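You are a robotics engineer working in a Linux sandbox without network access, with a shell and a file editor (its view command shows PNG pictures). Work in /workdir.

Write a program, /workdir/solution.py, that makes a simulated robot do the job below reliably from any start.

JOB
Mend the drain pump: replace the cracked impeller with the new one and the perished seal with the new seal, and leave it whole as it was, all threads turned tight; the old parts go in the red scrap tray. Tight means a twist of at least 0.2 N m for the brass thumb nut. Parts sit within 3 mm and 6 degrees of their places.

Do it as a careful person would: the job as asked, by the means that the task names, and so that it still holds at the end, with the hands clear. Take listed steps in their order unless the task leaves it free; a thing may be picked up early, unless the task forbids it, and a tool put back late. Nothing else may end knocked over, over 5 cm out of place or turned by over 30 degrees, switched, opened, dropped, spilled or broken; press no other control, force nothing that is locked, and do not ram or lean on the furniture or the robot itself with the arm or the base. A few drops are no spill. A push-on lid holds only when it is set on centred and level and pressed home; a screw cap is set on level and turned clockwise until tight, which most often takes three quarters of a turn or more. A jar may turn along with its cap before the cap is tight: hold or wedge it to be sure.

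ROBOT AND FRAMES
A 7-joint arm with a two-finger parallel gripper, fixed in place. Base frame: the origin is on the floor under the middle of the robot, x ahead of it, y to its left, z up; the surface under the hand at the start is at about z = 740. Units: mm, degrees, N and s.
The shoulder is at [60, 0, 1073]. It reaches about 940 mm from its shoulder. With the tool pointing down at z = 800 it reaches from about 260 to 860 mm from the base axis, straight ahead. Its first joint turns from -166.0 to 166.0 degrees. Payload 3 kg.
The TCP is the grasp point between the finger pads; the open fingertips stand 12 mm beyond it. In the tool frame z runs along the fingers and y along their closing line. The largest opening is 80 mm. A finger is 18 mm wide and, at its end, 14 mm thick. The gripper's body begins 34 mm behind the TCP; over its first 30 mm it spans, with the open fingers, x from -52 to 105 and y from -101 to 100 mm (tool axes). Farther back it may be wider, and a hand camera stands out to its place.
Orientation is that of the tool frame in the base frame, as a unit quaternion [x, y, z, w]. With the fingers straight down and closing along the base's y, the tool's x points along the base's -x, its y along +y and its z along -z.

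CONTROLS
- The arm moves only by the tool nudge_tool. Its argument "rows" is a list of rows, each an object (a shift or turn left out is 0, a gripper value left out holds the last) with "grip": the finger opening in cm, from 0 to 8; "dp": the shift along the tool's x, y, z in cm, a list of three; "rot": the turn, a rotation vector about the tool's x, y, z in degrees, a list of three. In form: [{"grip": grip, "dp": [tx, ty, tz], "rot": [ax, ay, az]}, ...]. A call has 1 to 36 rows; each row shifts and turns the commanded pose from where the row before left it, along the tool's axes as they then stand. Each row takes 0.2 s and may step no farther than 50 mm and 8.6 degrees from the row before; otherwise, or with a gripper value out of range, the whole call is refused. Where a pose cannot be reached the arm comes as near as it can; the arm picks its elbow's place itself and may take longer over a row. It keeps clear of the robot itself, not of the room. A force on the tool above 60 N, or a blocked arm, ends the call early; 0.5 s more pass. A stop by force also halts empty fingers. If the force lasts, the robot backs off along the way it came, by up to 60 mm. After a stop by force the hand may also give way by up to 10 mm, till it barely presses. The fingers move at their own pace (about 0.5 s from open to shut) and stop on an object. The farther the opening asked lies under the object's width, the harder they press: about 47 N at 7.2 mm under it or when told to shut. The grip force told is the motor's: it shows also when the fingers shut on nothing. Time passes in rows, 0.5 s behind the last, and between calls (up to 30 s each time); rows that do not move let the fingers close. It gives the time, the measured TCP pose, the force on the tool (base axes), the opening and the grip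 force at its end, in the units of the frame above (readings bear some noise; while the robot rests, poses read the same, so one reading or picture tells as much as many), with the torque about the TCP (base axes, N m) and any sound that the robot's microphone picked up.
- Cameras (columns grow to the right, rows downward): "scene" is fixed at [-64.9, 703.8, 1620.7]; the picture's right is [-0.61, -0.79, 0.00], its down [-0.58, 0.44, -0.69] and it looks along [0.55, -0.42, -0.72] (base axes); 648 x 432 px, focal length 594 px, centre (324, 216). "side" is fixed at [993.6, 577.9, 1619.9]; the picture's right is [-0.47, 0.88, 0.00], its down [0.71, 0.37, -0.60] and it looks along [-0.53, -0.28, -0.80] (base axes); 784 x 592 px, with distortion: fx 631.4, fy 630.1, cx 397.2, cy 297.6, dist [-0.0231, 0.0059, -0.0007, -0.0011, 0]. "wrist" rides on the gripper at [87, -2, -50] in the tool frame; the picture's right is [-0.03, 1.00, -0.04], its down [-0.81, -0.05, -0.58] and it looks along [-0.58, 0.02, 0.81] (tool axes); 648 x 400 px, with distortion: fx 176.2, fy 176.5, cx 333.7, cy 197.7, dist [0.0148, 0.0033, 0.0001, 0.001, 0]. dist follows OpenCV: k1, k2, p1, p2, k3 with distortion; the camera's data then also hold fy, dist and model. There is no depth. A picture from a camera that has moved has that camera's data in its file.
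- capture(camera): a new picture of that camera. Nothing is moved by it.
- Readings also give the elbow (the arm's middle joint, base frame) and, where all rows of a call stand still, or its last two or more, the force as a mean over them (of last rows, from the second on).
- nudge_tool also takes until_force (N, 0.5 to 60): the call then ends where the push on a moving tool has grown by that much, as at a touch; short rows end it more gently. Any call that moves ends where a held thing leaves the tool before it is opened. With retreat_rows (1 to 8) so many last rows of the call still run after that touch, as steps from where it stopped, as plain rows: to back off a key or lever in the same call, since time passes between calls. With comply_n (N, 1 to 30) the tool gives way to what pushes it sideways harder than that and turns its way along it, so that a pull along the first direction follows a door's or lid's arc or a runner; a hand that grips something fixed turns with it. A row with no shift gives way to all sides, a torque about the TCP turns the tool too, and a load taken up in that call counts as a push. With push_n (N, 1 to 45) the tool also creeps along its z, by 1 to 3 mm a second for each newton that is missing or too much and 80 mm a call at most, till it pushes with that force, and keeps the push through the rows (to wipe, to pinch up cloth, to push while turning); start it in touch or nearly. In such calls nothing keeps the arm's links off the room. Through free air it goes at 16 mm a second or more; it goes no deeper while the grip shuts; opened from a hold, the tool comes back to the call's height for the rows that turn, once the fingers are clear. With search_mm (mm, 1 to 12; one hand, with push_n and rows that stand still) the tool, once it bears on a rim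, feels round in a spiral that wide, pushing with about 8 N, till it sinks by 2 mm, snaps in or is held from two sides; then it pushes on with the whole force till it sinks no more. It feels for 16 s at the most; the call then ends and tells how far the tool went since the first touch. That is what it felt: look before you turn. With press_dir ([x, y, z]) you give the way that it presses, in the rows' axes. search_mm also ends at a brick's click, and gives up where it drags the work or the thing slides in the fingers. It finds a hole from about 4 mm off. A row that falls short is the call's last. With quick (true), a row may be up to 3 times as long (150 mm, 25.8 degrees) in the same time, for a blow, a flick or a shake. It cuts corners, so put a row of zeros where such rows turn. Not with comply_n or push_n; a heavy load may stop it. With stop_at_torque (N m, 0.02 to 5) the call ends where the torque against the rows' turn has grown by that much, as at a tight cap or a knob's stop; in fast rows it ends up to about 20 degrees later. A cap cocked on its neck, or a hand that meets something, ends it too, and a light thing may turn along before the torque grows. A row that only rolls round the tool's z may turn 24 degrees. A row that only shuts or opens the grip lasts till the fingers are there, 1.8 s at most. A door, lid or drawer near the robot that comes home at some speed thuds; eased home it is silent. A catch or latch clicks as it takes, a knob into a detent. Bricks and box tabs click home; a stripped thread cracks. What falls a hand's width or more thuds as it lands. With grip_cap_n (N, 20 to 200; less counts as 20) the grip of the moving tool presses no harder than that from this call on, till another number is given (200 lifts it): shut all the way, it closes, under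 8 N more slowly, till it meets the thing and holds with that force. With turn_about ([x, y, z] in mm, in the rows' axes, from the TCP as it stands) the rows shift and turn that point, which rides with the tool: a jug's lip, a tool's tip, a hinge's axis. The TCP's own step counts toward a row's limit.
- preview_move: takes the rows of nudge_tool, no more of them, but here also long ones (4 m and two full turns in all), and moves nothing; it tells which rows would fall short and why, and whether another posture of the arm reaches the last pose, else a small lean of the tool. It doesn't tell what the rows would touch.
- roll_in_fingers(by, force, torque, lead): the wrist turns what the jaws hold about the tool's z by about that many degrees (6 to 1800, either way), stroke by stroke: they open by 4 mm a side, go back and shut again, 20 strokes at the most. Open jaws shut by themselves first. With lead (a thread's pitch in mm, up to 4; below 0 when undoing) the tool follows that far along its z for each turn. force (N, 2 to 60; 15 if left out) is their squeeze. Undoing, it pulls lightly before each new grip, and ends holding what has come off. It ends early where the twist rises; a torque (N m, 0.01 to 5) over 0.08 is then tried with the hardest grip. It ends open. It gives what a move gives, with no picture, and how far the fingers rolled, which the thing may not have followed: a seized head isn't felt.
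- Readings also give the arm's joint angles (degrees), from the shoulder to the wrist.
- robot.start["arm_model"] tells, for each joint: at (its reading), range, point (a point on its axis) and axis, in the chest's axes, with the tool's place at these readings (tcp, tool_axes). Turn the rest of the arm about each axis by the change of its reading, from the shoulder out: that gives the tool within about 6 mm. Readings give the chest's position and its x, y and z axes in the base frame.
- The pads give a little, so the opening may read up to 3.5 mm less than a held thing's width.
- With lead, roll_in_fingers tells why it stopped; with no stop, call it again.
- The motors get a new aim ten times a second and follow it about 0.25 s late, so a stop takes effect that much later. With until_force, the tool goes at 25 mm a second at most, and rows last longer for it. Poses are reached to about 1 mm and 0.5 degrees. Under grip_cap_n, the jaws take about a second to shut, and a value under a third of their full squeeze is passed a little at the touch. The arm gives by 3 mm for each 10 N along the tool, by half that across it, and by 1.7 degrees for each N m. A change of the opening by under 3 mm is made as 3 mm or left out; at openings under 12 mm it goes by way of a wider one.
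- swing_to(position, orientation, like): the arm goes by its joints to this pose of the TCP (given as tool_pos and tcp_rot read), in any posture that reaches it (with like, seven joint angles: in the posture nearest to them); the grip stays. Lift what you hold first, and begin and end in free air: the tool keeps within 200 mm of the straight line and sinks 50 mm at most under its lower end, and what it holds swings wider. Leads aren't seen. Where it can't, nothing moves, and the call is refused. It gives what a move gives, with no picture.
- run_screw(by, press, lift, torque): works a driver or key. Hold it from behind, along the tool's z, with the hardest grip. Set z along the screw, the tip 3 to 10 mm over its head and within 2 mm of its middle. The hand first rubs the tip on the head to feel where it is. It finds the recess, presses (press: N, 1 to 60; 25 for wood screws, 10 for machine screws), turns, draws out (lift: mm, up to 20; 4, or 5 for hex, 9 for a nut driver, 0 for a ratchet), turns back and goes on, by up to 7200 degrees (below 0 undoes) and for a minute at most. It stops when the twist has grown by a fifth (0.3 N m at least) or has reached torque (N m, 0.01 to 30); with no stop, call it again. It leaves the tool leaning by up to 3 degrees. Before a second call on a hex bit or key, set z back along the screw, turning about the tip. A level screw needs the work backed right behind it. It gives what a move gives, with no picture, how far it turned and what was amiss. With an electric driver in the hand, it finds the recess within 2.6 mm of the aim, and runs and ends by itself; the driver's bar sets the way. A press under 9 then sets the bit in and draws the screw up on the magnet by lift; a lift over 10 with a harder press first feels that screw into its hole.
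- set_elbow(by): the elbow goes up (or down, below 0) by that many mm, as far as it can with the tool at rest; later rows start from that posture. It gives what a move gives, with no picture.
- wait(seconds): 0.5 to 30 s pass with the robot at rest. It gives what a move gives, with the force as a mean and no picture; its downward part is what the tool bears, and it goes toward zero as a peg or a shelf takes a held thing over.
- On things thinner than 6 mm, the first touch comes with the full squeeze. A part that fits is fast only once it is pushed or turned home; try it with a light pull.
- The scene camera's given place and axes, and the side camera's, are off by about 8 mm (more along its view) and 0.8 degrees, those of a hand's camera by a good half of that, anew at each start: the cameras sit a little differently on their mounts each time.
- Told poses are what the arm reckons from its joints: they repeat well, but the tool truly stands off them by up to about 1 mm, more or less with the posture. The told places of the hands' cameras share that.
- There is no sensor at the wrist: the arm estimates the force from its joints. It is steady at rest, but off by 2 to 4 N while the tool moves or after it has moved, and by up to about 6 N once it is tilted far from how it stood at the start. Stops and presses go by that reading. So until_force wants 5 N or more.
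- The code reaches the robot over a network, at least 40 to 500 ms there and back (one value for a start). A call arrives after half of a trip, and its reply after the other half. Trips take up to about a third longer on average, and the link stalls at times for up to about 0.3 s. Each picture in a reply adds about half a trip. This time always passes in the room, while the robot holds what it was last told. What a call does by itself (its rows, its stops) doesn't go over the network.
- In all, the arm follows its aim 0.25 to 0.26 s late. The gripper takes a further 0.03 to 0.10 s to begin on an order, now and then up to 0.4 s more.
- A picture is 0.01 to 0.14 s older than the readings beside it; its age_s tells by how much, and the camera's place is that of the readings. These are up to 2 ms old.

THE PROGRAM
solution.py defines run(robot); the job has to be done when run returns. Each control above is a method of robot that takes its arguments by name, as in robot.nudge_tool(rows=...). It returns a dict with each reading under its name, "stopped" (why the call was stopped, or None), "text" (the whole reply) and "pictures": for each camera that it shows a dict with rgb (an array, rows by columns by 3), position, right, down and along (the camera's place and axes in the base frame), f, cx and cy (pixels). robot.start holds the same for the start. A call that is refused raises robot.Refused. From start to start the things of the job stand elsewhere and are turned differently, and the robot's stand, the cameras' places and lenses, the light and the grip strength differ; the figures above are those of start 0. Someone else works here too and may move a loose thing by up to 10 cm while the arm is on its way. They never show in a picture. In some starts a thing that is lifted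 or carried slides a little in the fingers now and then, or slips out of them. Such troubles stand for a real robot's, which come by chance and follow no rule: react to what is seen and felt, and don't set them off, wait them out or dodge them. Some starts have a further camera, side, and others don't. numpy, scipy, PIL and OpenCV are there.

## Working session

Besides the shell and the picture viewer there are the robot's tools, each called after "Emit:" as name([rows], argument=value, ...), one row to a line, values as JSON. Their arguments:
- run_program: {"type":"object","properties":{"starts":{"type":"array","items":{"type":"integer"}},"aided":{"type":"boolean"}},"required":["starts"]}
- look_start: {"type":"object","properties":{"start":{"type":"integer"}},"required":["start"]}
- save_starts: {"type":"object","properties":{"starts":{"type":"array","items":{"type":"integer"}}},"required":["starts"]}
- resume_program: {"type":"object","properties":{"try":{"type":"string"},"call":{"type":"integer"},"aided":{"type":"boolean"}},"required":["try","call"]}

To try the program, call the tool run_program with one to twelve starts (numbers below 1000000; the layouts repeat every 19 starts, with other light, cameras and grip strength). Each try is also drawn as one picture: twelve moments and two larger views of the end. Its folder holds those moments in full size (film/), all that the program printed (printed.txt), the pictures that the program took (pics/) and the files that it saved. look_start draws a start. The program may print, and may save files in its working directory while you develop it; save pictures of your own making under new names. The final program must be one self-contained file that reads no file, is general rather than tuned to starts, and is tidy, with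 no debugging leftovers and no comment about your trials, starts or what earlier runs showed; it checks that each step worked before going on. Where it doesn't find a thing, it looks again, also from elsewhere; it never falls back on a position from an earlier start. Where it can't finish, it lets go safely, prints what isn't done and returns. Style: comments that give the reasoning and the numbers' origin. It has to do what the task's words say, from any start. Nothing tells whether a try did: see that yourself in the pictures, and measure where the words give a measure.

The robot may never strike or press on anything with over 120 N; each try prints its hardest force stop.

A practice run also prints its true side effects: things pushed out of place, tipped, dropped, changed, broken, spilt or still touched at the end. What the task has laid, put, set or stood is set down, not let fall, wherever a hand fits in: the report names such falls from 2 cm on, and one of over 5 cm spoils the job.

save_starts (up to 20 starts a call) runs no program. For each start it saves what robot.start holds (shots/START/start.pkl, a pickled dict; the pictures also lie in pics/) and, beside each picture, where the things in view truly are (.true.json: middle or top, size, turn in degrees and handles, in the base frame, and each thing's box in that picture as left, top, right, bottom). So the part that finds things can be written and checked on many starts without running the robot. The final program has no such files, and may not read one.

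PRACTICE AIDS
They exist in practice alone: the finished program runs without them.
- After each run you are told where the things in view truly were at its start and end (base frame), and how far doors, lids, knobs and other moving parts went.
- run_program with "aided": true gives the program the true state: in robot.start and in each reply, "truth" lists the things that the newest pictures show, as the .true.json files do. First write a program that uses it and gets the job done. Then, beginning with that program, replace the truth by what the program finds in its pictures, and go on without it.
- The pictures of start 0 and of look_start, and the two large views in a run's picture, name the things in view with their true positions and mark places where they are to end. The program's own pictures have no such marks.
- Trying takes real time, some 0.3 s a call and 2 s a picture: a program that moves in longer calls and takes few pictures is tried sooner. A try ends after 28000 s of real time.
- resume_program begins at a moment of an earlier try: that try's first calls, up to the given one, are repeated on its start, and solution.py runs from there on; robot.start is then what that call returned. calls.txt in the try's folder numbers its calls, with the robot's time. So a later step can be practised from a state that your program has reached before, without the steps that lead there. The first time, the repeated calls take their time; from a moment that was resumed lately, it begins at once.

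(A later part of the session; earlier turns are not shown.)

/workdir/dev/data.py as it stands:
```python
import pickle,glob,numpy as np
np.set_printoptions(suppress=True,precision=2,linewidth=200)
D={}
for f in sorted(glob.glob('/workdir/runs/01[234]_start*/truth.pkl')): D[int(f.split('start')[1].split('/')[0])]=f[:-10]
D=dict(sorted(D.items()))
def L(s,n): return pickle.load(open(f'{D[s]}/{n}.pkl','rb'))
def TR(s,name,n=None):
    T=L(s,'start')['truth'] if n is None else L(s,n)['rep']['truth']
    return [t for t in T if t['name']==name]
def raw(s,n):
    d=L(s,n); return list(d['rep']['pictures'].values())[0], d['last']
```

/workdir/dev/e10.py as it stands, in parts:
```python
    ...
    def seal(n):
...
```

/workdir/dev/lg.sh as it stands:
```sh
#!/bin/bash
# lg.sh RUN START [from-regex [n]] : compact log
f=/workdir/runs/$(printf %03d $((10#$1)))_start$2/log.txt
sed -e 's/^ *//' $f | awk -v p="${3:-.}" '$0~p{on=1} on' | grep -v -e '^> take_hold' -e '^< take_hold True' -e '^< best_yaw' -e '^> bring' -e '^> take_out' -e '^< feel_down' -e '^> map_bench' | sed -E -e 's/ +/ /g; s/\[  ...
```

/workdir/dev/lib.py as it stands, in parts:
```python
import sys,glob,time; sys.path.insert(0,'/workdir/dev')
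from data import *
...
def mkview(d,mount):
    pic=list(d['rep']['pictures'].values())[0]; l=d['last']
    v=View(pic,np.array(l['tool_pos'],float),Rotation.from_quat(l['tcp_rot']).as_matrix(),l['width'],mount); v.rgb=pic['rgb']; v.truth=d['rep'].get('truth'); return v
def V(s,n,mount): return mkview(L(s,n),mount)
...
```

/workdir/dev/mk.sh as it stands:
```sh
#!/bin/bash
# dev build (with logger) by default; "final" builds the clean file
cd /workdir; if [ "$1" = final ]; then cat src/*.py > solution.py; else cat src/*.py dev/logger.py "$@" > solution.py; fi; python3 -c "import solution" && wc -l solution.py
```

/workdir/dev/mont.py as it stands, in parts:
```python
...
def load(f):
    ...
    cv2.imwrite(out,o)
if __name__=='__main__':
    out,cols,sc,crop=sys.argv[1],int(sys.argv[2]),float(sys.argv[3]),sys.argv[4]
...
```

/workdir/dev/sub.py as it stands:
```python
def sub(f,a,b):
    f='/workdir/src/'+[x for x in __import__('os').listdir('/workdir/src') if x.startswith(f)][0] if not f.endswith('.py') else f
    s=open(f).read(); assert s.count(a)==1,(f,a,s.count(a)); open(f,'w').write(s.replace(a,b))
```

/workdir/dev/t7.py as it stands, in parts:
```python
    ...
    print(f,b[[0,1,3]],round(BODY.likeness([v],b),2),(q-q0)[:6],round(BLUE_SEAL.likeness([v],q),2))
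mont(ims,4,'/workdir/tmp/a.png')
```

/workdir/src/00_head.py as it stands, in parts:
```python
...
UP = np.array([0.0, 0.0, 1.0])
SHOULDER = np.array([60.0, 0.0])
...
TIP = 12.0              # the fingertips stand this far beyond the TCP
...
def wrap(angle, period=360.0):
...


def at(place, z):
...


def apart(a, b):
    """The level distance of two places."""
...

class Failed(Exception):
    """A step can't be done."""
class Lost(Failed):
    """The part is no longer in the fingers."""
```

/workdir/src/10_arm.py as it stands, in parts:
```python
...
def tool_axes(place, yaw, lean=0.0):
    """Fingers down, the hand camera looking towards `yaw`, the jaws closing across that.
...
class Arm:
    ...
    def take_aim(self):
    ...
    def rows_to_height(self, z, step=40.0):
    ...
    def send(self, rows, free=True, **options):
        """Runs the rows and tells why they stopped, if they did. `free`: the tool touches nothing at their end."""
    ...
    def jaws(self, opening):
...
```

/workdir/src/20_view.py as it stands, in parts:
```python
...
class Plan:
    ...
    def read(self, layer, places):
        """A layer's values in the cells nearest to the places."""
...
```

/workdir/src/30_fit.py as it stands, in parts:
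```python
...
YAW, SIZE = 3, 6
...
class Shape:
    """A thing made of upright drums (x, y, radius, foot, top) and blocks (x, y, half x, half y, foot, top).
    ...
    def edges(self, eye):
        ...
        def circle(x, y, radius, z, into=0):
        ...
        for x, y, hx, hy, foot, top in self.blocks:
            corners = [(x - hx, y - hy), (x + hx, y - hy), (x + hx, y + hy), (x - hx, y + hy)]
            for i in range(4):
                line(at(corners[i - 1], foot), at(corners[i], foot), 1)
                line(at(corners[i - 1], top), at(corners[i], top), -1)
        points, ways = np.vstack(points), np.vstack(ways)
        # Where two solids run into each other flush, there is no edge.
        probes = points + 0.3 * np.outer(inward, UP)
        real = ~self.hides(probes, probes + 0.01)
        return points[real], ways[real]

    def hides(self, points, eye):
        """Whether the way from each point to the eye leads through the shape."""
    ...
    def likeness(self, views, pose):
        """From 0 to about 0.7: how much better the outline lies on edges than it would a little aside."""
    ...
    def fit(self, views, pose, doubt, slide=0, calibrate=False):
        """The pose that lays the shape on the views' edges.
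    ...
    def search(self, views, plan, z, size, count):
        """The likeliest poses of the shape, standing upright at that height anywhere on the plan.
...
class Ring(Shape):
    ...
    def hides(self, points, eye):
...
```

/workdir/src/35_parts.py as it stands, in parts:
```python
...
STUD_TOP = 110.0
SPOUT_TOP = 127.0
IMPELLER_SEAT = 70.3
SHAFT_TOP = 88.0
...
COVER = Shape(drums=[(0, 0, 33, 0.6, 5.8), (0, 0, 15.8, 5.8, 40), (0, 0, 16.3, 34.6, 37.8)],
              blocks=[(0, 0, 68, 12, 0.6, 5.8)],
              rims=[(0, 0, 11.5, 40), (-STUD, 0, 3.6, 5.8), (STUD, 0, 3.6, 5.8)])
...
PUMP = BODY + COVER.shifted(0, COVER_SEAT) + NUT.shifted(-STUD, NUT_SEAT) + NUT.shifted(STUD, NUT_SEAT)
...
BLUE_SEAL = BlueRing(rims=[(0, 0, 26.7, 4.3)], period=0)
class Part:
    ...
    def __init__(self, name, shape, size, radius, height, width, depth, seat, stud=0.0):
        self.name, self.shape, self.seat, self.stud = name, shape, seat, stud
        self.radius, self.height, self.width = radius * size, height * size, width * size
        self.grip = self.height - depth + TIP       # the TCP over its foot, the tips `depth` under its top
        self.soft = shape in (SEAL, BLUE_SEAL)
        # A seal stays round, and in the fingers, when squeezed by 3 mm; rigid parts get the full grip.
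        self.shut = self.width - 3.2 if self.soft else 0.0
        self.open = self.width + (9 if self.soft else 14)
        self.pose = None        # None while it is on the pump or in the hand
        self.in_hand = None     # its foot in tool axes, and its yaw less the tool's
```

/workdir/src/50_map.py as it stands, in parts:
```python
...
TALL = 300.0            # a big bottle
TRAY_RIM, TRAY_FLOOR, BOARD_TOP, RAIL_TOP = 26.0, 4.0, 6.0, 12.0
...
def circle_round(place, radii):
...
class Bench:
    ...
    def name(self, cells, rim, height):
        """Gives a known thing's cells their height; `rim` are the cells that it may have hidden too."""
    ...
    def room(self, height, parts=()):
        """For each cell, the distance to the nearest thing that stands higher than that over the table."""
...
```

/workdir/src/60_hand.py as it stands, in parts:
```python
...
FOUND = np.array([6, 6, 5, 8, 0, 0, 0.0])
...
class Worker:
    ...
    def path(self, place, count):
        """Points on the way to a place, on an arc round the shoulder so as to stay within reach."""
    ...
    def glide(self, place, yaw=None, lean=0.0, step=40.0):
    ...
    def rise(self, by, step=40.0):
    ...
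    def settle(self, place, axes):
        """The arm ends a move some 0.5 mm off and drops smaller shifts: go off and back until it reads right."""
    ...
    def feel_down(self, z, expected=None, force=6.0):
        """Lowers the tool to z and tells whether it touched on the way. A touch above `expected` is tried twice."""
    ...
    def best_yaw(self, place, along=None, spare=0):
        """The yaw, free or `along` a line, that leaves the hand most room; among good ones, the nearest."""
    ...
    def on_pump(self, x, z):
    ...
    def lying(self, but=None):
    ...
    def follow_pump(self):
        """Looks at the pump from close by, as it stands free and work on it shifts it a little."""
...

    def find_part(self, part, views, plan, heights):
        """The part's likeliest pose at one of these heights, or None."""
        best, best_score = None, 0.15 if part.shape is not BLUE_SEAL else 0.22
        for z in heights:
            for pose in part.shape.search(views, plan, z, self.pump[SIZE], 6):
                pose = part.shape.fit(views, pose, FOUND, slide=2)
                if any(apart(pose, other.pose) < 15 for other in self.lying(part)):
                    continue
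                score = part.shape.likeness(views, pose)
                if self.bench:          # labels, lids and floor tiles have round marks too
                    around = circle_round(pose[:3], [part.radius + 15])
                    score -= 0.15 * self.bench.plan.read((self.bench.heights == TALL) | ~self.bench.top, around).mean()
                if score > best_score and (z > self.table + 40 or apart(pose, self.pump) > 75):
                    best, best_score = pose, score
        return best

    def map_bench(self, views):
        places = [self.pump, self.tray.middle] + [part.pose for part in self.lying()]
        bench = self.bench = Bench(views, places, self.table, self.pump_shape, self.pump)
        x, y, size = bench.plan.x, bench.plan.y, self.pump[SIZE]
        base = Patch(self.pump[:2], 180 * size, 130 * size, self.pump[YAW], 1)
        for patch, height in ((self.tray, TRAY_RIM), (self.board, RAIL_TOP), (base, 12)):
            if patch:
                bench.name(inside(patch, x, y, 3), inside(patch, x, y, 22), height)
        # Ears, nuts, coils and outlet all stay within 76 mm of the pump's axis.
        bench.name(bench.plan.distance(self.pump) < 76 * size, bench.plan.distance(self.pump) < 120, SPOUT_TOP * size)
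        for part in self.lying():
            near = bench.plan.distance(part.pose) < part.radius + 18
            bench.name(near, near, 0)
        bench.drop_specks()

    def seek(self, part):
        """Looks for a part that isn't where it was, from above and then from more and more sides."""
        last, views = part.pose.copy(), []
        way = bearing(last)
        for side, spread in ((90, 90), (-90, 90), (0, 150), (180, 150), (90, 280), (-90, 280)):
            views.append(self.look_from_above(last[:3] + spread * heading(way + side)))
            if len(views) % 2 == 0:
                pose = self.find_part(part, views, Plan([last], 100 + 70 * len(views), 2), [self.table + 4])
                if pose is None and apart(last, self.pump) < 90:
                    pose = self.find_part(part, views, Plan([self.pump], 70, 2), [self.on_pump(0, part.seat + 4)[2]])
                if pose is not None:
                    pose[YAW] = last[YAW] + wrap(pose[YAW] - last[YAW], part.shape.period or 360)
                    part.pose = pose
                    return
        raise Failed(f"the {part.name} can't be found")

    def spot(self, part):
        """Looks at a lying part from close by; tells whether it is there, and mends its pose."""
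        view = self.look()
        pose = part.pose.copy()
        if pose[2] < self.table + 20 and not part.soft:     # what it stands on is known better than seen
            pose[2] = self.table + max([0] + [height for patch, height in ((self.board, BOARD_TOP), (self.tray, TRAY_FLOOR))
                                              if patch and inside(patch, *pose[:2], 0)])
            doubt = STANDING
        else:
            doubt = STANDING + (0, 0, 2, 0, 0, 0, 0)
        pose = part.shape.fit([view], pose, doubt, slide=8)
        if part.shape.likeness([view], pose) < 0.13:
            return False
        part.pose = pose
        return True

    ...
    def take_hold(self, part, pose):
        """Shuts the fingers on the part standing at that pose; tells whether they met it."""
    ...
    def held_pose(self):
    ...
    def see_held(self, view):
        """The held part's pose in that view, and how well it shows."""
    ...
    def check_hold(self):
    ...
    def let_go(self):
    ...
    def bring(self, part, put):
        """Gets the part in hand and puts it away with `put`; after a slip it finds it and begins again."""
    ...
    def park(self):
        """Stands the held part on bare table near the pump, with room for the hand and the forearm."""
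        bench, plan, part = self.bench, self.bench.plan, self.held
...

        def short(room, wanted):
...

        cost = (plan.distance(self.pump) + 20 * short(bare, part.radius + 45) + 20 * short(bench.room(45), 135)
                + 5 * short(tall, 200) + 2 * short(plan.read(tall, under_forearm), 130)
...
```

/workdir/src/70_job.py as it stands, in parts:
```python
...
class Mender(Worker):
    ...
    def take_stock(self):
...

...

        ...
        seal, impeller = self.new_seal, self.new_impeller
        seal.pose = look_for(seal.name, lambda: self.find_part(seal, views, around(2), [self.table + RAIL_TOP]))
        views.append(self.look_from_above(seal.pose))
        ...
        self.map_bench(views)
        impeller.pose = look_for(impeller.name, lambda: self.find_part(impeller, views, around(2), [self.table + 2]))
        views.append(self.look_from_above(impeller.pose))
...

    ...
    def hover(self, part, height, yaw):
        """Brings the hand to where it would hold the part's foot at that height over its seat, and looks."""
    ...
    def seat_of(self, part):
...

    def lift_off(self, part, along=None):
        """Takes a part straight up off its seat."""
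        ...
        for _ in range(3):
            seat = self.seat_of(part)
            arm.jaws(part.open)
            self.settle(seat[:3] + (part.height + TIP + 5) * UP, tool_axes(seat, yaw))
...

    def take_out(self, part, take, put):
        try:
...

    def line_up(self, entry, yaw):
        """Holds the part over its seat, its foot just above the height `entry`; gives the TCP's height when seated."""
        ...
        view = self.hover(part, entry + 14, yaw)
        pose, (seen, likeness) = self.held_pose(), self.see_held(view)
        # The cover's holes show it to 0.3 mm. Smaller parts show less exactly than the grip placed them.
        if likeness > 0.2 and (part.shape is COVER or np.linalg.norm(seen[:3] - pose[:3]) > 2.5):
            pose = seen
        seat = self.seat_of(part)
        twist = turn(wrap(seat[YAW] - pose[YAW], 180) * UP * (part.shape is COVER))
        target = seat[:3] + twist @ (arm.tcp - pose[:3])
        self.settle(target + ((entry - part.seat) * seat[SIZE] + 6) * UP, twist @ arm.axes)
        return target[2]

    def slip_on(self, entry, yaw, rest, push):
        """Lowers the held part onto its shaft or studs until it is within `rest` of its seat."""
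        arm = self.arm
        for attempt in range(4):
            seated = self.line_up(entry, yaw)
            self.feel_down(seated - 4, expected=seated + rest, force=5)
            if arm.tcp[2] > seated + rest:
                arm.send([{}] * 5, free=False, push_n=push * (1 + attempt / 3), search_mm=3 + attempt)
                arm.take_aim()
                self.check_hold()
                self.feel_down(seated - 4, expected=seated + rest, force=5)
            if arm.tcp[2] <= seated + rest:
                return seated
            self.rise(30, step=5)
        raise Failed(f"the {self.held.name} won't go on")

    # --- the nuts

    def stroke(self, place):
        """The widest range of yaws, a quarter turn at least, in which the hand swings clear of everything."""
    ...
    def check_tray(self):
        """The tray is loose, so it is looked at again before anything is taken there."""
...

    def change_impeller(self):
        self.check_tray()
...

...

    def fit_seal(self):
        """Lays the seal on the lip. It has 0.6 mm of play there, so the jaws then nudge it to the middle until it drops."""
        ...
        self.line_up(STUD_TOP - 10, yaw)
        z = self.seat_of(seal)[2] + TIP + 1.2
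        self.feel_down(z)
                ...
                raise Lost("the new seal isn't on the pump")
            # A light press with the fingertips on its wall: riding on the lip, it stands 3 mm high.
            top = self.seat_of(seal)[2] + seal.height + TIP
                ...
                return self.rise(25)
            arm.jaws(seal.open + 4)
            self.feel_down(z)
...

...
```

```bash
cd /workdir && python3 - <<'E'
import sys; sys.path.insert(0,'dev')
from sub import sub
sub('30','real = ~self.hides(probes, probes + 0.01)','real = ~Shape.hides(self, probes, probes + 0.01)')
sub('35','SPOUT_TOP = 127.0','SPOUT_TOP = 127.6')
sub('35','''        self.pose = None        # None''','''        self.mark = 0.0         # how much higher than by the make its top is felt when it is seated
        self.pose = None        # None''')
sub('60','''                if self.bench:          # labels, lids and floor tiles have round marks too
                    around = circle_round(pose[:3], [part.radius + 15])
                    score -= 0.15 * self.bench.plan.read((self.bench.heights == TALL) | ~self.bench.top, around).mean()
''','''                if self.bench:          # labels, lids and floor tiles have round marks too
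                    around = circle_round(pose[:3], [part.radius / 2, part.radius + 15])
                    score -= 0.5 * self.bench.plan.read((self.bench.heights == TALL) | ~self.bench.top, around).mean()
''')
s=open('src/70_job.py').read()
a,b=s.index('    def lift_off('),s.index('    def take_out(')
s=s[:a]+'''    def proud(self, part):
        """Feels with the fingertips how much higher the part's top stands than when it is seated."""
        arm = self.arm
        top = self.seat_of(part)[:3] + (part.height + part.mark + TIP) * UP
        self.glide(top + 12 * UP, step=15)
        arm.jaws(part.width - 17)       # each tip, 14 mm thick, over its rim
        self.feel_down(top[2] - 6, expected=top[2] + 0.5)
        height = arm.tcp[2] - top[2]
        self.rise(6)
        return height

    def lift_off(self, part, along=None):
        """Takes a part straight up off its seat."""
        arm = self.arm
        yaw = self.best_yaw(self.seat_of(part)[:3] + part.grip * UP, along, 45)
        self.hover(part, part.seat + 40, yaw)
        part.mark = self.proud(part)
        for attempt in range(4):
            seat = self.seat_of(part)
            seat[2] += part.mark
            arm.jaws(part.open)
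            self.settle(seat[:3] + (part.height + TIP + 5) * UP, tool_axes(seat, yaw))
            self.feel_down(seat[2] + part.grip)
            if arm.tcp[2] < seat[2] + part.grip + 2 and self.take_hold(part, seat):
                if part.soft:           # it clings to the lip, so it is pinched hard until it is off
                    arm.jaws(part.shut - 5 - 2 * attempt)
                arm.send(arm.rows_to_height(arm.aim[2] + 9, 1.5) + [{}], free=False)
                if part.soft:
                    arm.jaws(part.shut)
                try:
                    self.glide(seat[:3] + (part.grip + 36) * UP, step=4)
                    return self.check_hold()
                except Lost:
                    pass
            arm.jaws(part.open)
            self.glide(at(arm.aim, seat[2] + part.grip + 40))
            self.follow_pump()
            if abs(self.proud(part)) > 2:
                part.pose = seat
                raise Lost(f"the {part.name} has come off its seat")
        raise Failed(f"the {part.name} won't come off")

'''+s[b:]
a,b=s.index('        pose, (seen, likeness) = self.held_pose()'),s.index('        seat = self.seat_of(part)\n        twist')
s=s[:a]+'''        pose, (seen, likeness) = self.held_pose(), self.see_held(view)
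        # The cover's holes show it to 0.3 mm. Smaller parts show less exactly than the grip placed them,
        # most of all along the line of sight, so the picture only counts if they have plainly slid.
        shift, sight = seen[:3] - pose[:3], pose[:3] - view.pose()[0]
        aside = np.linalg.norm(np.cross(shift, sight)) / np.linalg.norm(sight)
        if likeness > 0.2 and (part.shape is COVER or aside > 2 or np.linalg.norm(shift) > 6):
            pose = seen
'''+s[b:]
a,b=s.index('    def slip_on('),s.index('    # --- the nuts')
s=s[:a]+'''    def slip_on(self, entry, yaw, rest, push):
        """Lowers the held part onto its shaft or studs until it is within `rest` of its seat."""
        arm = self.arm
        for attempt in range(4):
            seated = self.line_up(entry, yaw)
            self.feel_down(seated - 4, expected=seated + rest, force=5)
            # Once on the tip, it may still catch on the step below: then a narrow search is enough.
            for width in (3 + attempt, 1.5, 2):
                if arm.tcp[2] > seated + rest:
                    arm.send([{}] * 5, free=False, push_n=push * (1 + attempt / 3), search_mm=width)
                    arm.take_aim()
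                    self.check_hold()
                    self.feel_down(seated - 4, expected=seated + rest, force=5)
            if arm.tcp[2] <= seated + rest:
                return
            self.rise(30, step=5)
        raise Failed(f"the {self.held.name} won't go on")

'''+s[b:]
a,b=s.index('    def change_impeller('),s.index('    def fit_seal(')
s=s[:a]+'''    def change(self, old, new, along, fit):
        self.check_tray()
        self.take_out(old, lambda: self.lift_off(old, along), self.scrap)
        new.mark = old.mark
        self.bring(new, fit)

    def change_impeller(self):
        self.change(self.old_impeller, self.new_impeller, None, self.fit_impeller)

    def change_seal(self):
        self.change(self.old_seal, self.new_seal, self.pump[YAW], self.fit_seal)

    def fit_impeller(self):
        """It is a push fit: the grip starts it on the shaft, and the fingertips press it home if need be."""
        arm, impeller = self.arm, self.held
        # Its vanes stand as the old one's did.
        yaw = self.best_yaw(self.on_pump(0, STUD_TOP), self.pump[YAW] - wrap(impeller.in_hand[1], 60), 15)
        self.slip_on(SHAFT_TOP, yaw, 9, 15)
        self.let_go()
        for push in (25, 35, 45):
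            if self.proud(impeller) < 1:
                return self.rise(20)
            arm.send([{}] * 10, free=False, push_n=push)
            arm.take_aim()
        if self.proud(impeller) > 2:
            raise Failed("the new impeller won't go home")

'''+s[b:]
a,b=s.index('            # A light press with the fingertips'),s.index('            arm.jaws(seal.open + 4)')
s=s[:a]+'''            if self.proud(seal) < 1.3 and np.linalg.norm(off) < 1.3:       # riding on the lip, it stands 3 mm high
                return self.rise(25)
'''+s[b:]
s=s.replace("z = self.seat_of(seal)[2] + TIP + 1.2","z = self.seat_of(seal)[2] + seal.mark + TIP + 1.2")
open('src/70_job.py','w').write(s)
E
dev/mk.sh
```

```text
1499 solution.py
```

Emit:
run_program(starts=[1,6,8,13], aided=true)

```text
start 1: the program ran to its end; ended at 364 s after 191 calls; force stops 0; side effects: none; picture: runs/022_start1/film.png
truly, at the start (base frame, mm): drain pump middle [485.0, 474.0, 785.0], turned -49.0 degrees; new impeller middle [644.0, 141.0, 750.0], turned 175.0 degrees; new seal middle [543.0, 122.0, 749.0], turned -75.0 degrees; pump cover middle [485.0, 474.0, 833.0], turned -49.0 degrees; brass thumb nut middle [452.0, 512.0, 828.0], turned -49.0 degrees; brass thumb nut middle [519.0, 435.0, 828.0], turned -49.0 degrees; perished seal middle [485.0, 474.0, 811.0], turned -49.0 degrees; pump scrap top [352.0, 611.0, 738.0], turned -66.0 degrees; rice box middle [381.0, 292.0, 829.0], turned 67.0 degrees
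truly, at the end (base frame, mm): drain pump middle [485.0, 474.0, 785.0], turned -49.0 degrees; new impeller middle [644.0, 141.0, 750.0], turned 175.0 degrees; new seal middle [543.0, 122.0, 749.0], turned -75.0 degrees; pump cover middle [562.0, -64.0, 753.0], turned -93.0 degrees; brass thumb nut middle [728.0, 360.0, 742.0], turned -14.0 degrees; brass thumb nut middle [232.0, 496.0, 742.0], turned 40.0 degrees; cracked impeller middle [315.0, 570.0, 754.0], turned 9.0 degrees; perished seal middle [485.0, 473.0, 811.0], turned -49.0 degrees; pump scrap top [352.0, 612.0, 738.0], turned -66.0 degrees; hand cream tube middle [769.0, 145.0, 826.0], turned 116.0 degrees; rice box middle [381.0, 292.0, 829.0], turned 67.0 degrees
Stopped, as the new impeller can't be found. Not done: changing the impeller; changing the seal; refitting the cover and tightening the nuts.

start 6: the program ran to its end; ended at 97 s after 43 calls; force stops 0; side effects: none; picture: runs/022_start6/film.png
truly, at the start (base frame, mm): drain pump middle [546.0, 568.0, 798.0], turned -96.0 degrees; new impeller middle [425.0, 384.0, 764.0], turned -82.0 degrees; new seal middle [645.0, 207.0, 763.0], turned -75.0 degrees; pump cover middle [546.0, 568.0, 846.0], turned -96.0 degrees; brass thumb nut middle [552.0, 619.0, 841.0], turned -96.0 degrees; brass thumb nut middle [541.0, 518.0, 841.0], turned -96.0 degrees; perished seal middle [546.0, 568.0, 825.0], turned -96.0 degrees; pump scrap top [477.0, 733.0, 752.0], turned -61.0 degrees; peas tin middle [391.0, 269.0, 802.0], turned 173.0 degrees; spares board middle [598.0, 195.0, 753.0], turned -75.0 degrees
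truly, at the end (base frame, mm): drain pump middle [546.0, 568.0, 798.0], turned -96.0 degrees; new impeller middle [425.0, 384.0, 764.0], turned -82.0 degrees; new seal middle [645.0, 207.0, 763.0], turned -75.0 degrees; pump cover middle [546.0, 568.0, 846.0], turned -96.0 degrees; brass thumb nut middle [552.0, 619.0, 841.0], turned -96.0 degrees; brass thumb nut middle [541.0, 518.0, 841.0], turned -96.0 degrees; perished seal middle [546.0, 568.0, 825.0], turned -96.0 degrees; pump scrap top [477.0, 733.0, 752.0], turned -61.0 degrees; lubricant can middle [335.0, 521.0, 842.0], turned 64.0 degrees
Stopped, as the new impeller can't be found. Not done: finding the pump, the spares and the tray; taking off the nuts and the cover; changing the impeller; changing the seal; refitting the cover and tightening the nuts.

start 8: the program ran to its end; ended at 110 s after 43 calls; force stops 0; side effects: none; picture: runs/022_start8/film.png
truly, at the start (base frame, mm): drain pump middle [540.0, 525.0, 787.0], turned -85.0 degrees; new impeller middle [386.0, 321.0, 749.0], turned -46.0 degrees; new seal middle [636.0, 236.0, 747.0], turned -71.0 degrees; pump cover middle [540.0, 524.0, 840.0], turned -85.0 degrees; brass thumb nut middle [534.0, 580.0, 835.0], turned -85.0 degrees; brass thumb nut middle [545.0, 469.0, 835.0], turned -85.0 degrees; pump scrap top [483.0, 749.0, 736.0], turned -116.0 degrees; hand cream tube middle [342.0, 480.0, 824.0], turned -126.0 degrees
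truly, at the end (base frame, mm): drain pump middle [540.0, 525.0, 787.0], turned -85.0 degrees; new impeller middle [386.0, 321.0, 749.0], turned -46.0 degrees; new seal middle [636.0, 236.0, 747.0], turned -71.0 degrees; pump cover middle [540.0, 525.0, 840.0], turned -85.0 degrees; brass thumb nut middle [534.0, 580.0, 835.0], turned -85.0 degrees; brass thumb nut middle [545.0, 469.0, 835.0], turned -85.0 degrees; pump scrap top [483.0, 749.0, 736.0], turned -116.0 degrees; peaches jar middle [908.0, 250.0, 794.0], turned -160.0 degrees; spares board middle [591.0, 221.0, 737.0], turned -71.0 degrees
Stopped, as the new impeller can't be found. Not done: finding the pump, the spares and the tray; taking off the nuts and the cover; changing the impeller; changing the seal; refitting the cover and tightening the nuts.

start 13: the program ran to its end; ended at 99 s after 43 calls; force stops 0; side effects: none; picture: runs/022_start13/film.png
truly, at the start (base frame, mm): drain pump middle [514.0, 474.0, 794.0], turned -148.0 degrees; new impeller middle [588.0, 324.0, 757.0], turned -67.0 degrees; new seal middle [590.0, 104.0, 756.0], turned -99.0 degrees; pump cover middle [514.0, 474.0, 846.0], turned -148.0 degrees; brass thumb nut middle [561.0, 503.0, 840.0], turned -148.0 degrees; brass thumb nut middle [468.0, 445.0, 840.0], turned -148.0 degrees; pump scrap top [482.0, 700.0, 744.0], turned -60.0 degrees; red scrap tray middle [482.0, 700.0, 753.0], turned -60.0 degrees
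truly, at the end (base frame, mm): drain pump middle [514.0, 474.0, 794.0], turned -148.0 degrees; new impeller middle [588.0, 324.0, 757.0], turned -67.0 degrees; new seal middle [590.0, 104.0, 756.0], turned -99.0 degrees; pump cover middle [514.0, 474.0, 846.0], turned -148.0 degrees; brass thumb nut middle [561.0, 503.0, 840.0], turned -148.0 degrees; brass thumb nut middle [468.0, 445.0, 840.0], turned -148.0 degrees; pump scrap top [482.0, 700.0, 744.0], turned -60.0 degrees; spares board middle [540.0, 112.0, 746.0], turned -99.0 degrees
Stopped, as the new impeller can't be found. Not done: finding the pump, the spares and the tray; taking off the nuts and the cover; changing the impeller; changing the seal; refitting the cover and tightening the nuts.
```

```bash
cd /workdir && cat > dev/maps.py <<'E'
import sys; sys.path.insert(0,'/workdir/dev')
from lib import *
def alltruth(d):
    T={}
    for f in sorted(glob.glob(d+'/v*.pkl'))[:12]:
        for t in pickle.load(open(f,'rb'))['rep'].get('truth') or []: T.setdefault(t['name'],t)
    return list(T.values())
def drawmap(b,corner,step,truth,marks=(),label='',S=2):
    h=b['heights']; im=np.full(h.shape+(3,),60,np.uint8); im[b['top']]=150; im[b['bare']&b['top']]=230; im[h>0]=(200,160,60); im[h==TALL]=(60,60,220)
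    im=cv2.resize(im,None,fx=S,fy=S,interpolation=cv2.INTER_NEAREST); P=lambda p:((np.asarray(p)[...,:2]-corner)/step*S+S/2).astype(np.int32)
    for t in truth:
        if 'centre' in t: cv2.polylines(im,[P(cv2.boxPoints((tuple(t['centre'][:2]),tuple(t['size'][:2]),t['yaw'])))],True,(0,120,0),1)
    for m in marks: cv2.circle(im,tuple(P(m)),4,(255,0,255),1)
    o=np.zeros((480,400,3),np.uint8); c=P(np.array([50,-220])); M=np.float32([[1,0,-c[0]],[0,1,-c[1]]]); o=cv2.warpAffine(im,M,(200*S,240*S))
    cv2.putText(o,label,(3,15),0,.5,(0,255,255),1); return o
if __name__=='__main__':
    ims=[]
    for d in sys.argv[1:]:
        s=pickle.load(open(d+'/state_open_pump.pkl' if glob.glob(d+'/state_open_pump.pkl') else d+'/state_take_stock.pkl','rb'))
        ims.append(drawmap(s['bench'],s['plan']['corner'],5,alltruth(d),[p for p in s['poses'] if p is not None],d[-12:]))
    while len(ims)%4: ims.append(0*ims[0])
    cv2.imwrite('/workdir/tmp/a.png',np.vstack([np.hstack(ims[i:i+4]) for i in range(0,len(ims),4)]))
E
python3 dev/maps.py runs/021_start{1,6,8,13}; dev/lg.sh 22 1 "find_part new imp" 8
```

```text
> find_part new impeller 6v . (735.43)
L 6v [644.24 140.27 736.78 55.61] 0.25
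L 6v [548.52 106.86 731.43 21.26] 0.10
L 6v [658.51 926.54 737.67 21.03] 0.14
L 6v [466.8 457.95 740.28 21.14] 0.12
L 6v [935.72 742.82 733.53 35.94] 0.16
L 6v [551.47 956.21 736.76 25.07] 0.13
< find_part [935.72 742.82 733.53 35.94]
```

View /workdir/tmp/a.png

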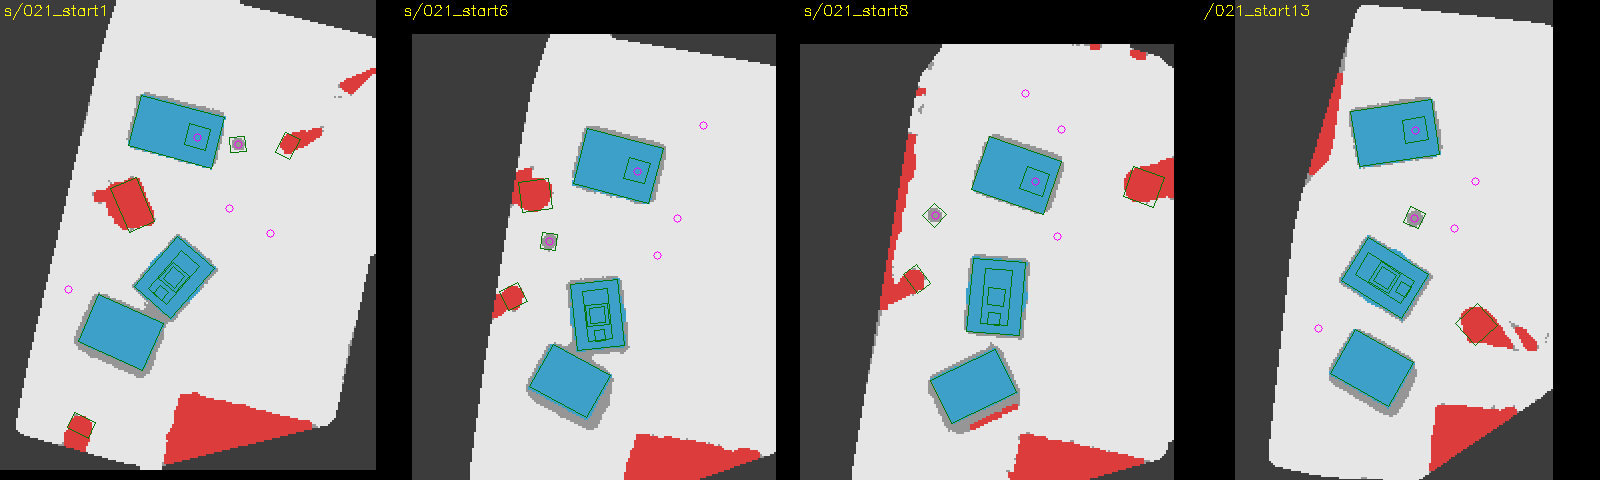

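```bash
cd /workdir && python3 - <<'E'
import sys; sys.path.insert(0,'dev')
from sub import sub
s=open('src/60_hand.py').read()
a,b=s.index('    def find_part('),s.index('    def map_bench(')
s=s[:a]+'''    def find_part(self, part, views, plan, z):
        """The part's likeliest pose at about that height, or None."""
        best, best_score = None, 0.22 if part.shape is BLUE_SEAL else 0.16
        for pose in part.shape.search(views, plan, z, self.pump[SIZE], 8):
            pose = part.shape.fit(views, pose, FOUND, slide=2)
            if apart(pose, SHOULDER) > 920 or any(apart(pose, other.pose) < 15 for other in self.lying(part)):
                continue
            score = part.shape.likeness(views, pose)
            if self.bench:              # labels, lids and floor tiles have round marks too
                unfit = (self.bench.heights == TALL) | ~self.bench.top
                score -= 0.2 * self.bench.plan.read(unfit, circle_round(pose[:3], [part.radius + 15])).mean()
                if part.pose is not None:       # one not seen before is itself on the map, as an unknown thing
                    score -= self.bench.plan.read(unfit, circle_round(pose[:3], [part.radius / 2])).mean()
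            if score > best_score and (z > self.table + 40 or apart(pose, self.pump) > 75):
                best, best_score = pose, score
        return best

'''+s[b:]
open('src/60_hand.py','w').write(s)
sub('60','[self.table + 4])','self.table + 4)')
sub('60','[self.on_pump(0, part.seat + 4)[2]])','self.on_pump(0, part.seat + 4)[2])')
sub('70','[self.table + RAIL_TOP]','self.table + RAIL_TOP')
sub('70','[self.table + 2]','self.table + 2')
sub('60','short(bare, part.radius + 45) + 20 * short(bench.room(45), 135)','short(bare, part.radius + 35) + 20 * short(bench.room(45), 130)')
E
cat > dev/t9.py <<'E'
"""replay take_stock's perception on recorded runs"""
import sys; sys.path.insert(0,'/workdir/dev')
from lib import *
from maps import alltruth,drawmap
import re
def replay(d):
    log=open(d+'/log.txt').read(); log=log[:log.find('STATE take_stock')] if 'STATE take_stock' in log else log
    files=[f'{d}/{n}.pkl' for n in re.findall(r' (v\d\d\d)',log)]; D_=[pickle.load(open(f,'rb')) for f in files]
    w=Mender.__new__(Mender); w.mount=D_[-1]['mount']; w.bench=w.tray=w.board=w.held=None; w.pump_shape=PUMP; w.pump=D_[-1]['pump']; w.table=w.pump[2]
    high=[mkview(x,w.mount) for x in D_ if x['last']['tool_pos'][2]>w.table+320]; it=iter(high+high[-1:]*20)
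    w.look_from_above=lambda p:next(it); w.lookouts=lambda:iter([0*UP]*10); w.find_pump=lambda v:w.pump; w.measure_pump=lambda v:None
    sc=[]; lk=Shape.likeness
    def spy(self,v,p): r=lk(self,v,p); sc.append((self,p,r)); return r
    Shape.likeness=spy
    try: w.take_stock()
    except Failed as e: print('FAIL',e)
    Shape.likeness=lk
    return w,sc
if __name__=='__main__':
  for d in sys.argv[1:]:
    w,sc=replay(d); s=int(d.split('start')[1])%19; o=[]
    for p in (w.new_seal,w.new_impeller):
        t=TR(s,p.name)[0]['centre']
        o.append(f"{p.name[4:7]} err {apart(p.pose,t) if p.pose is not None else -1:.1f} true {max([r for a,q,r in sc if a is p.shape and apart(q,t)<6],default=0):.2f} false {max([r for a,q,r in sc if a is p.shape and apart(q,t)>=6],default=0):.2f}")
    print(d[5:],*o,'tray',np.round([w.tray.length,w.tray.width]),'board',w.board and np.round([w.board.length,w.board.width]))
E
python3 dev/t9.py runs/021_start{1,6,8,13} runs/022_start1; dev/lg.sh 22 1 "lift_off cracked" 26 | grep -v settle | cut -c1-110 | sed -n '5,22p'; dev/mk.sh
```

```text
021_start1 sea err 0.9 true 0.32 false 0.09 imp err 1.2 true 0.28 false 0.15 tray [176. 125.] board [213. 131.]
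021_start6 sea err 0.7 true 0.40 false 0.12 imp err 0.4 true 0.34 false 0.19 tray [166. 124.] board [195. 141.]
021_start8 sea err 1.4 true 0.41 false 0.07 imp err 1.2 true 0.30 false 0.15 tray [176. 121.] board [184. 135.]
021_start13 sea err 1.0 true 0.38 false 0.06 imp err 1.1 true 0.29 false 0.00 tray [168. 126.] board [201. 137.]
022_start1 sea err 0.8 true 0.32 false 0.06 imp err 0.8 true 0.25 false 0.12 tray [176. 126.] board [214. 130.]
L 1v [484.92 473.41 733.43 131.21] 0.42
> proud cracked impeller
#134 t288.8 n1 [484.8,473.4,854.7] [-0.2 0.1 8. ] F [1.5,0.5,1.8] Tz 0.25 w 79.7 g 0.1 
#135 t290.1 n2 [484.7,473.5,854.8] [-0.2 0.1 8. ] F [1.3,0.5,2.0] Tz 0.23 w 0.0 g 51.8 
> feel_down 837.28
#136 t292.1 n8 u6 [485.0,473.4,843.8] [-0.1 0.1 8. ] F [0.4,0.3,3.0] Tz 0.14 w 0.0 g 51.3 STOP in row 7: touch
#137 t292.9 n1 [484.9,473.5,849.6] [-0.2 0.1 8. ] F [0.2,1.7,0.7] Tz 0.12 w 0.0 g 52.0 
< proud 0.52
#138 t294.0 n2 [484.9,473.5,849.7] [-0.2 0.1 8. ] F [0.1,1.7,0.7] Tz 0.1 w 25.9 g 0.2 
#139 t294.8 n1 [484.9,473.5,849.7] [-0.2 0.1 8. ] F [0.2,1.9,0.6] Tz 0.09 w 25.9 g 0.0 
> feel_down 829.30
#140 t297.0 n8 u6 [484.6,473.9,829.3] [-0.2 0.1 8. ] F [-0.6,2.0,0.5] Tz 0.07 w 25.9 g 0.0 
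#141 t298.1 n2 [484.7,473.5,829.2] [-0. -0.2 8. ] F [-1.2,0.9,1.7] Tz 0.09 w 11.8 g 68.1 
in_hand ([-0.09 -0. 29.92],123.20)
#142 t300.1 n7 [485.1,473.6,835.8] [-0. -0.1 8. ] F [0.8,0.9,-8.0] Tz 0.12 w 11.8 g 67.4 
#143 t302.0 n7 [485.2,473.6,864.9] [-0. -0.1 8. ] F [-0.5,0.6,1.0] Tz -0.01 w 11.8 g 68.0 
> scrap
> set_down [314.62 569.56 737.43] 65.91
1500 solution.py
```

Emit:
run_program(starts=[1,6,8,13], aided=true)

```text
start 1: the program ran to its end; ended at 587 s after 363 calls; force stops 0; side effects: none; picture: runs/023_start1/film.png
truly, at the start (base frame, mm): drain pump middle [485.0, 474.0, 785.0], turned -49.0 degrees; new impeller middle [644.0, 141.0, 750.0], turned 175.0 degrees; new seal middle [543.0, 122.0, 749.0], turned -75.0 degrees; pump cover middle [485.0, 474.0, 833.0], turned -49.0 degrees; brass thumb nut middle [452.0, 512.0, 828.0], turned -49.0 degrees; brass thumb nut middle [519.0, 435.0, 828.0], turned -49.0 degrees; perished seal middle [485.0, 474.0, 811.0], turned -49.0 degrees; pump scrap top [352.0, 611.0, 738.0], turned -66.0 degrees; rice box middle [381.0, 292.0, 829.0], turned 67.0 degrees
truly, at the end (base frame, mm): drain pump middle [483.0, 472.0, 785.0], turned -49.0 degrees; new impeller middle [483.0, 472.0, 815.0], turned -53.0 degrees; new seal middle [543.0, 122.0, 749.0], turned -75.0 degrees; pump cover middle [729.0, 362.0, 753.0], turned -57.0 degrees; brass thumb nut middle [209.0, 561.0, 742.0], turned 37.0 degrees; brass thumb nut middle [232.0, 507.0, 742.0], turned 42.0 degrees; cracked impeller middle [314.0, 569.0, 754.0], turned -97.0 degrees; perished seal middle [483.0, 472.0, 811.0], turned -50.0 degrees; pump scrap top [349.0, 611.0, 738.0], turned -66.0 degrees; red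 scrap tray middle [349.0, 611.0, 747.0], turned -66.0 degrees; rice box middle [381.0, 292.0, 829.0], turned 67.0 degrees; sports wash bottle middle [253.0, 843.0, 823.0], turned 26.0 degrees
Stopped, as the perished seal can't be picked up. Not done: changing the seal; refitting the cover and tightening the nuts.

start 6: the program ran to its end; ended at 553 s after 237 calls; force stops 0; side effects: none; picture: runs/023_start6/film.png
truly, at the start (base frame, mm): drain pump middle [546.0, 568.0, 798.0], turned -96.0 degrees; new impeller middle [425.0, 384.0, 764.0], turned -82.0 degrees; new seal middle [645.0, 207.0, 763.0], turned -75.0 degrees; pump cover middle [546.0, 568.0, 846.0], turned -96.0 degrees; brass thumb nut middle [552.0, 619.0, 841.0], turned -96.0 degrees; brass thumb nut middle [541.0, 518.0, 841.0], turned -96.0 degrees; perished seal middle [546.0, 568.0, 825.0], turned -96.0 degrees; pump scrap top [477.0, 733.0, 752.0], turned -61.0 degrees; peas tin middle [391.0, 269.0, 802.0], turned 173.0 degrees; spares board middle [598.0, 195.0, 753.0], turned -75.0 degrees
truly, at the end (base frame, mm): drain pump middle [536.0, 557.0, 798.0], turned -95.0 degrees; new impeller middle [759.0, 292.0, 764.0], turned 98.0 degrees; new seal middle [645.0, 207.0, 763.0], turned -75.0 degrees; pump cover middle [810.0, 112.0, 766.0], turned 169.0 degrees; brass thumb nut middle [725.0, 363.0, 755.0], turned -62.0 degrees; brass thumb nut middle [695.0, 418.0, 755.0], turned -54.0 degrees; cracked impeller middle [447.0, 694.0, 768.0], turned -95.0 degrees; perished seal middle [536.0, 558.0, 825.0], turned -95.0 degrees; pump scrap top [476.0, 733.0, 752.0], turned -61.0 degrees; spares board middle [598.0, 195.0, 753.0], turned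 -75.0 degrees
Stopped, as the new impeller won't go on. Not done: changing the impeller; changing the seal; refitting the cover and tightening the nuts.

start 8: the program ran to its end; ended at 688 s after 331 calls; force stops 0; side effects: none; picture: runs/023_start8/film.png
truly, at the start (base frame, mm): drain pump middle [540.0, 525.0, 787.0], turned -85.0 degrees; new impeller middle [386.0, 321.0, 749.0], turned -46.0 degrees; new seal middle [636.0, 236.0, 747.0], turned -71.0 degrees; pump cover middle [540.0, 524.0, 840.0], turned -85.0 degrees; brass thumb nut middle [534.0, 580.0, 835.0], turned -85.0 degrees; brass thumb nut middle [545.0, 469.0, 835.0], turned -85.0 degrees; pump scrap top [483.0, 749.0, 736.0], turned -116.0 degrees; hand cream tube middle [342.0, 480.0, 824.0], turned -126.0 degrees
truly, at the end (base frame, mm): drain pump middle [539.0, 525.0, 787.0], turned -84.0 degrees; new impeller middle [539.0, 525.0, 820.0], turned -145.0 degrees; new seal middle [636.0, 236.0, 747.0], turned -71.0 degrees; pump cover middle [487.0, 25.0, 752.0], turned 173.0 degrees; brass thumb nut middle [693.0, 115.0, 740.0], turned -71.0 degrees; brass thumb nut middle [687.0, 380.0, 740.0], turned -40.0 degrees; cracked impeller middle [433.0, 757.0, 753.0], turned -80.0 degrees; perished seal middle [539.0, 524.0, 816.0], turned -85.0 degrees; pump scrap top [483.0, 749.0, 736.0], turned -116.0 degrees; hand cream tube middle [342.0, 480.0, 824.0], turned -126.0 degrees; red scrap tray middle [483.0, 749.0, 745.0], turned -116.0 degrees; spares board middle [591.0, 221.0, 737.0], turned -71.0 degrees
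Stopped, as the perished seal can't be picked up. Not done: changing the seal; refitting the cover and tightening the nuts.

start 13: the program ran to its end; ended at 463 s after 271 calls; force stops 0; side effects: none; picture: runs/023_start13/film.png
truly, at the start (base frame, mm): drain pump middle [514.0, 474.0, 794.0], turned -148.0 degrees; new impeller middle [588.0, 324.0, 757.0], turned -67.0 degrees; new seal middle [590.0, 104.0, 756.0], turned -99.0 degrees; pump cover middle [514.0, 474.0, 846.0], turned -148.0 degrees; brass thumb nut middle [561.0, 503.0, 840.0], turned -148.0 degrees; brass thumb nut middle [468.0, 445.0, 840.0], turned -148.0 degrees; pump scrap top [482.0, 700.0, 744.0], turned -60.0 degrees; red scrap tray middle [482.0, 700.0, 753.0], turned -60.0 degrees
truly, at the end (base frame, mm): drain pump middle [513.0, 475.0, 794.0], turned -147.0 degrees; new impeller middle [512.0, 475.0, 826.0], turned -148.0 degrees; new seal middle [590.0, 104.0, 756.0], turned -99.0 degrees; pump cover middle [712.0, 348.0, 760.0], turned 168.0 degrees; brass thumb nut middle [327.0, 554.0, 748.0], turned 132.0 degrees; brass thumb nut middle [367.0, 614.0, 748.0], turned 105.0 degrees; cracked impeller middle [451.0, 658.0, 761.0], turned -146.0 degrees; perished seal middle [512.0, 474.0, 823.0], turned -146.0 degrees; pump scrap top [482.0, 700.0, 744.0], turned -60.0 degrees; peas tin middle [743.0, 591.0, 795.0], turned -133.0 degrees; red scrap tray middle [482.0, 700.0, 753.0], turned -60.0 degrees
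Stopped, as the perished seal won't come off. Not done: changing the seal; refitting the cover and tightening the nuts.
```

```bash
cd /workdir; sh_(){ sed -E 's/ Tz [^ ]*//; s/ t[0-9.]+ n[0-9]+//; s/STOP in row//; s/\] \[[^]]*\] F/] F/'; }; for s in 13 8; do dev/lg.sh 23 $s "lift_off perished" 60 | awk '/> proud|> settle|> feel/{next} 1' | sh_ | grep -v "g 0.[0-9] $" | head -19| cut -c1-100; done; echo; dev/lg.sh 23 6 "fit_impeller" 70 | grep -e push_n -e "< line" -e "^L" -e "u5" | sed -E 's/ Tz.* g [0-9.]*//; s/ t[0-9.]+ n[0-9]+//; s/STOP in row//' | head -14
```

```text
> lift_off perished seal 33.01
#191 v020
L 1v [512.42 474.53 739.87 32.92] 0.37
#194 u6 [512.7,474.9,838.1] F [1.1,-0.2,2.6] w 40.0 g 0.5  8: touch
< proud 0.30
#199 [512.8,474.5,832.5] F [1.2,-0.5,2.0] w 56.0 g 7.7 
in_hand ([0.31 0. 13.31],-0.06)
#200 [512.8,474.5,832.5] F [0.9,0.1,2.0] w 55.6 g 33.5 
#201 [512.7,474.5,832.6] F [5.8,5.9,-16.4] w 55.6 g 33.0 
#202 [512.7,474.5,832.6] F [0.6,-0.1,2.0] w 56.0 g 9.0 
#203 [512.8,474.2,851.5] F [0.5,0.5,-1.0] w 53.6 g 0.0  3: LEFT
#204 v021
L 1v [514.38 471.88 837.21 33.04 0.22 3.05 0.99] 0.07
#207 v022
L 1v [512.58 474.59 739.87 32.96] 0.37
#210 u6 [512.2,475.0,838.5] F [0.7,0.6,3.2] w 40.8 g 0.1  8: touch
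< proud 0.40
#219 [513.0,474.7,832.5] F [-0.5,-1.0,3.9] w 56.0 g 8.2 
in_hand ([0.39 0. 13.31],-0.02)
> lift_off perished seal 95.70
#187 v020
L 1v [540.4 523.16 732.61 95.78] 0.43
#190 u6 [540.2,522.6,833.1] F [-1.1,0.8,0.9] w 41.9 g 0.1  8: touch
< proud 0.47
#196 [540.3,523.1,827.5] F [-1.7,-1.3,0.6] w 57.6 g 14.8 
in_hand ([0.01 -0. 13.48],0.14)
#197 [540.3,523.1,827.5] F [-0.4,-1.0,0.7] w 57.1 g 50.0 
#198 [540.3,523.1,827.5] F [4.1,4.7,-17.1] w 57.1 g 49.3 
#199 [540.3,523.0,827.6] F [-0.3,-1.3,0.6] w 57.8 g 12.9 
#200 [540.8,523.1,845.9] F [-0.4,0.7,-1.0] w 53.9 g 0.0  3: LEFT
#201 v021
L 1v [539.96 521.19 826.18 95.73 0.7 1.01 1.01] 0.18
#203 v022
L 1v [540. 525.32 854.16 95.75 -0.59 1.6 1.01] 0.14
#206 v023
L 1v [540.4 523.32 732.61 95.77] 0.43
#209 u6 [539.9,522.8,833.4] F [-0.8,0.2,0.7] w 41.9 g 0.0  8: touch
< proud 0.30

L 1v [544.37 567.48 747.99 83.95] 0.38
L 1v [546.69 565.13 843.66 -95.37 0.45 0.83 0.92] 0.29
< line_up 842.44
#169 u5 [544.7,567.8,859.1] [-0.1 0.1 102.5] F [0.4,1.2,0.7]  5: touch
#170 u5 [544.7,567.8,859.1] [-0.1 0.1 102.5] F [0.9,1.6,0.3]  3: touch
#171 {'push_n': 15.0,'search_mm': 3} [544.2,568.4,856.5] [-0.7 -0.3 102.6] F [-0.6,0.7,1.3]  5: sank
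#172 u5 [544.2,568.4,856.5] [-0.7 -0.3 102.6] F [-1.1,0.5,1.6]  3: touch
#173 {'push_n': 15.0,'search_mm': 1.5} [544.3,568.2,854.8] [-0.8 -0.5 103.4] F [-1.1,2.7,8.2] 
#174 u5 [544.3,568.1,854.8] [-1. -0.5 102.6] F [0.3,1.8,0.4]  3: touch
#175 {'push_n': 15.0,'search_mm': 2} [543.9,567.9,854.1] [-1.4 -0.6 102. ] F [0.4,0.2,-0.8]  5: sank
#176 u5 [543.9,567.9,854.1] [-1.4 -0.6 102. ] F [0.6,0.4,-0.9]  3: touch
L 1v [542.85 565.55 747.99 84.39] 0.38
L 1v [543.42 568.38 842.37 -97.38 -2.24 -2.7 0.92] 0.30
< line_up 842.44
```

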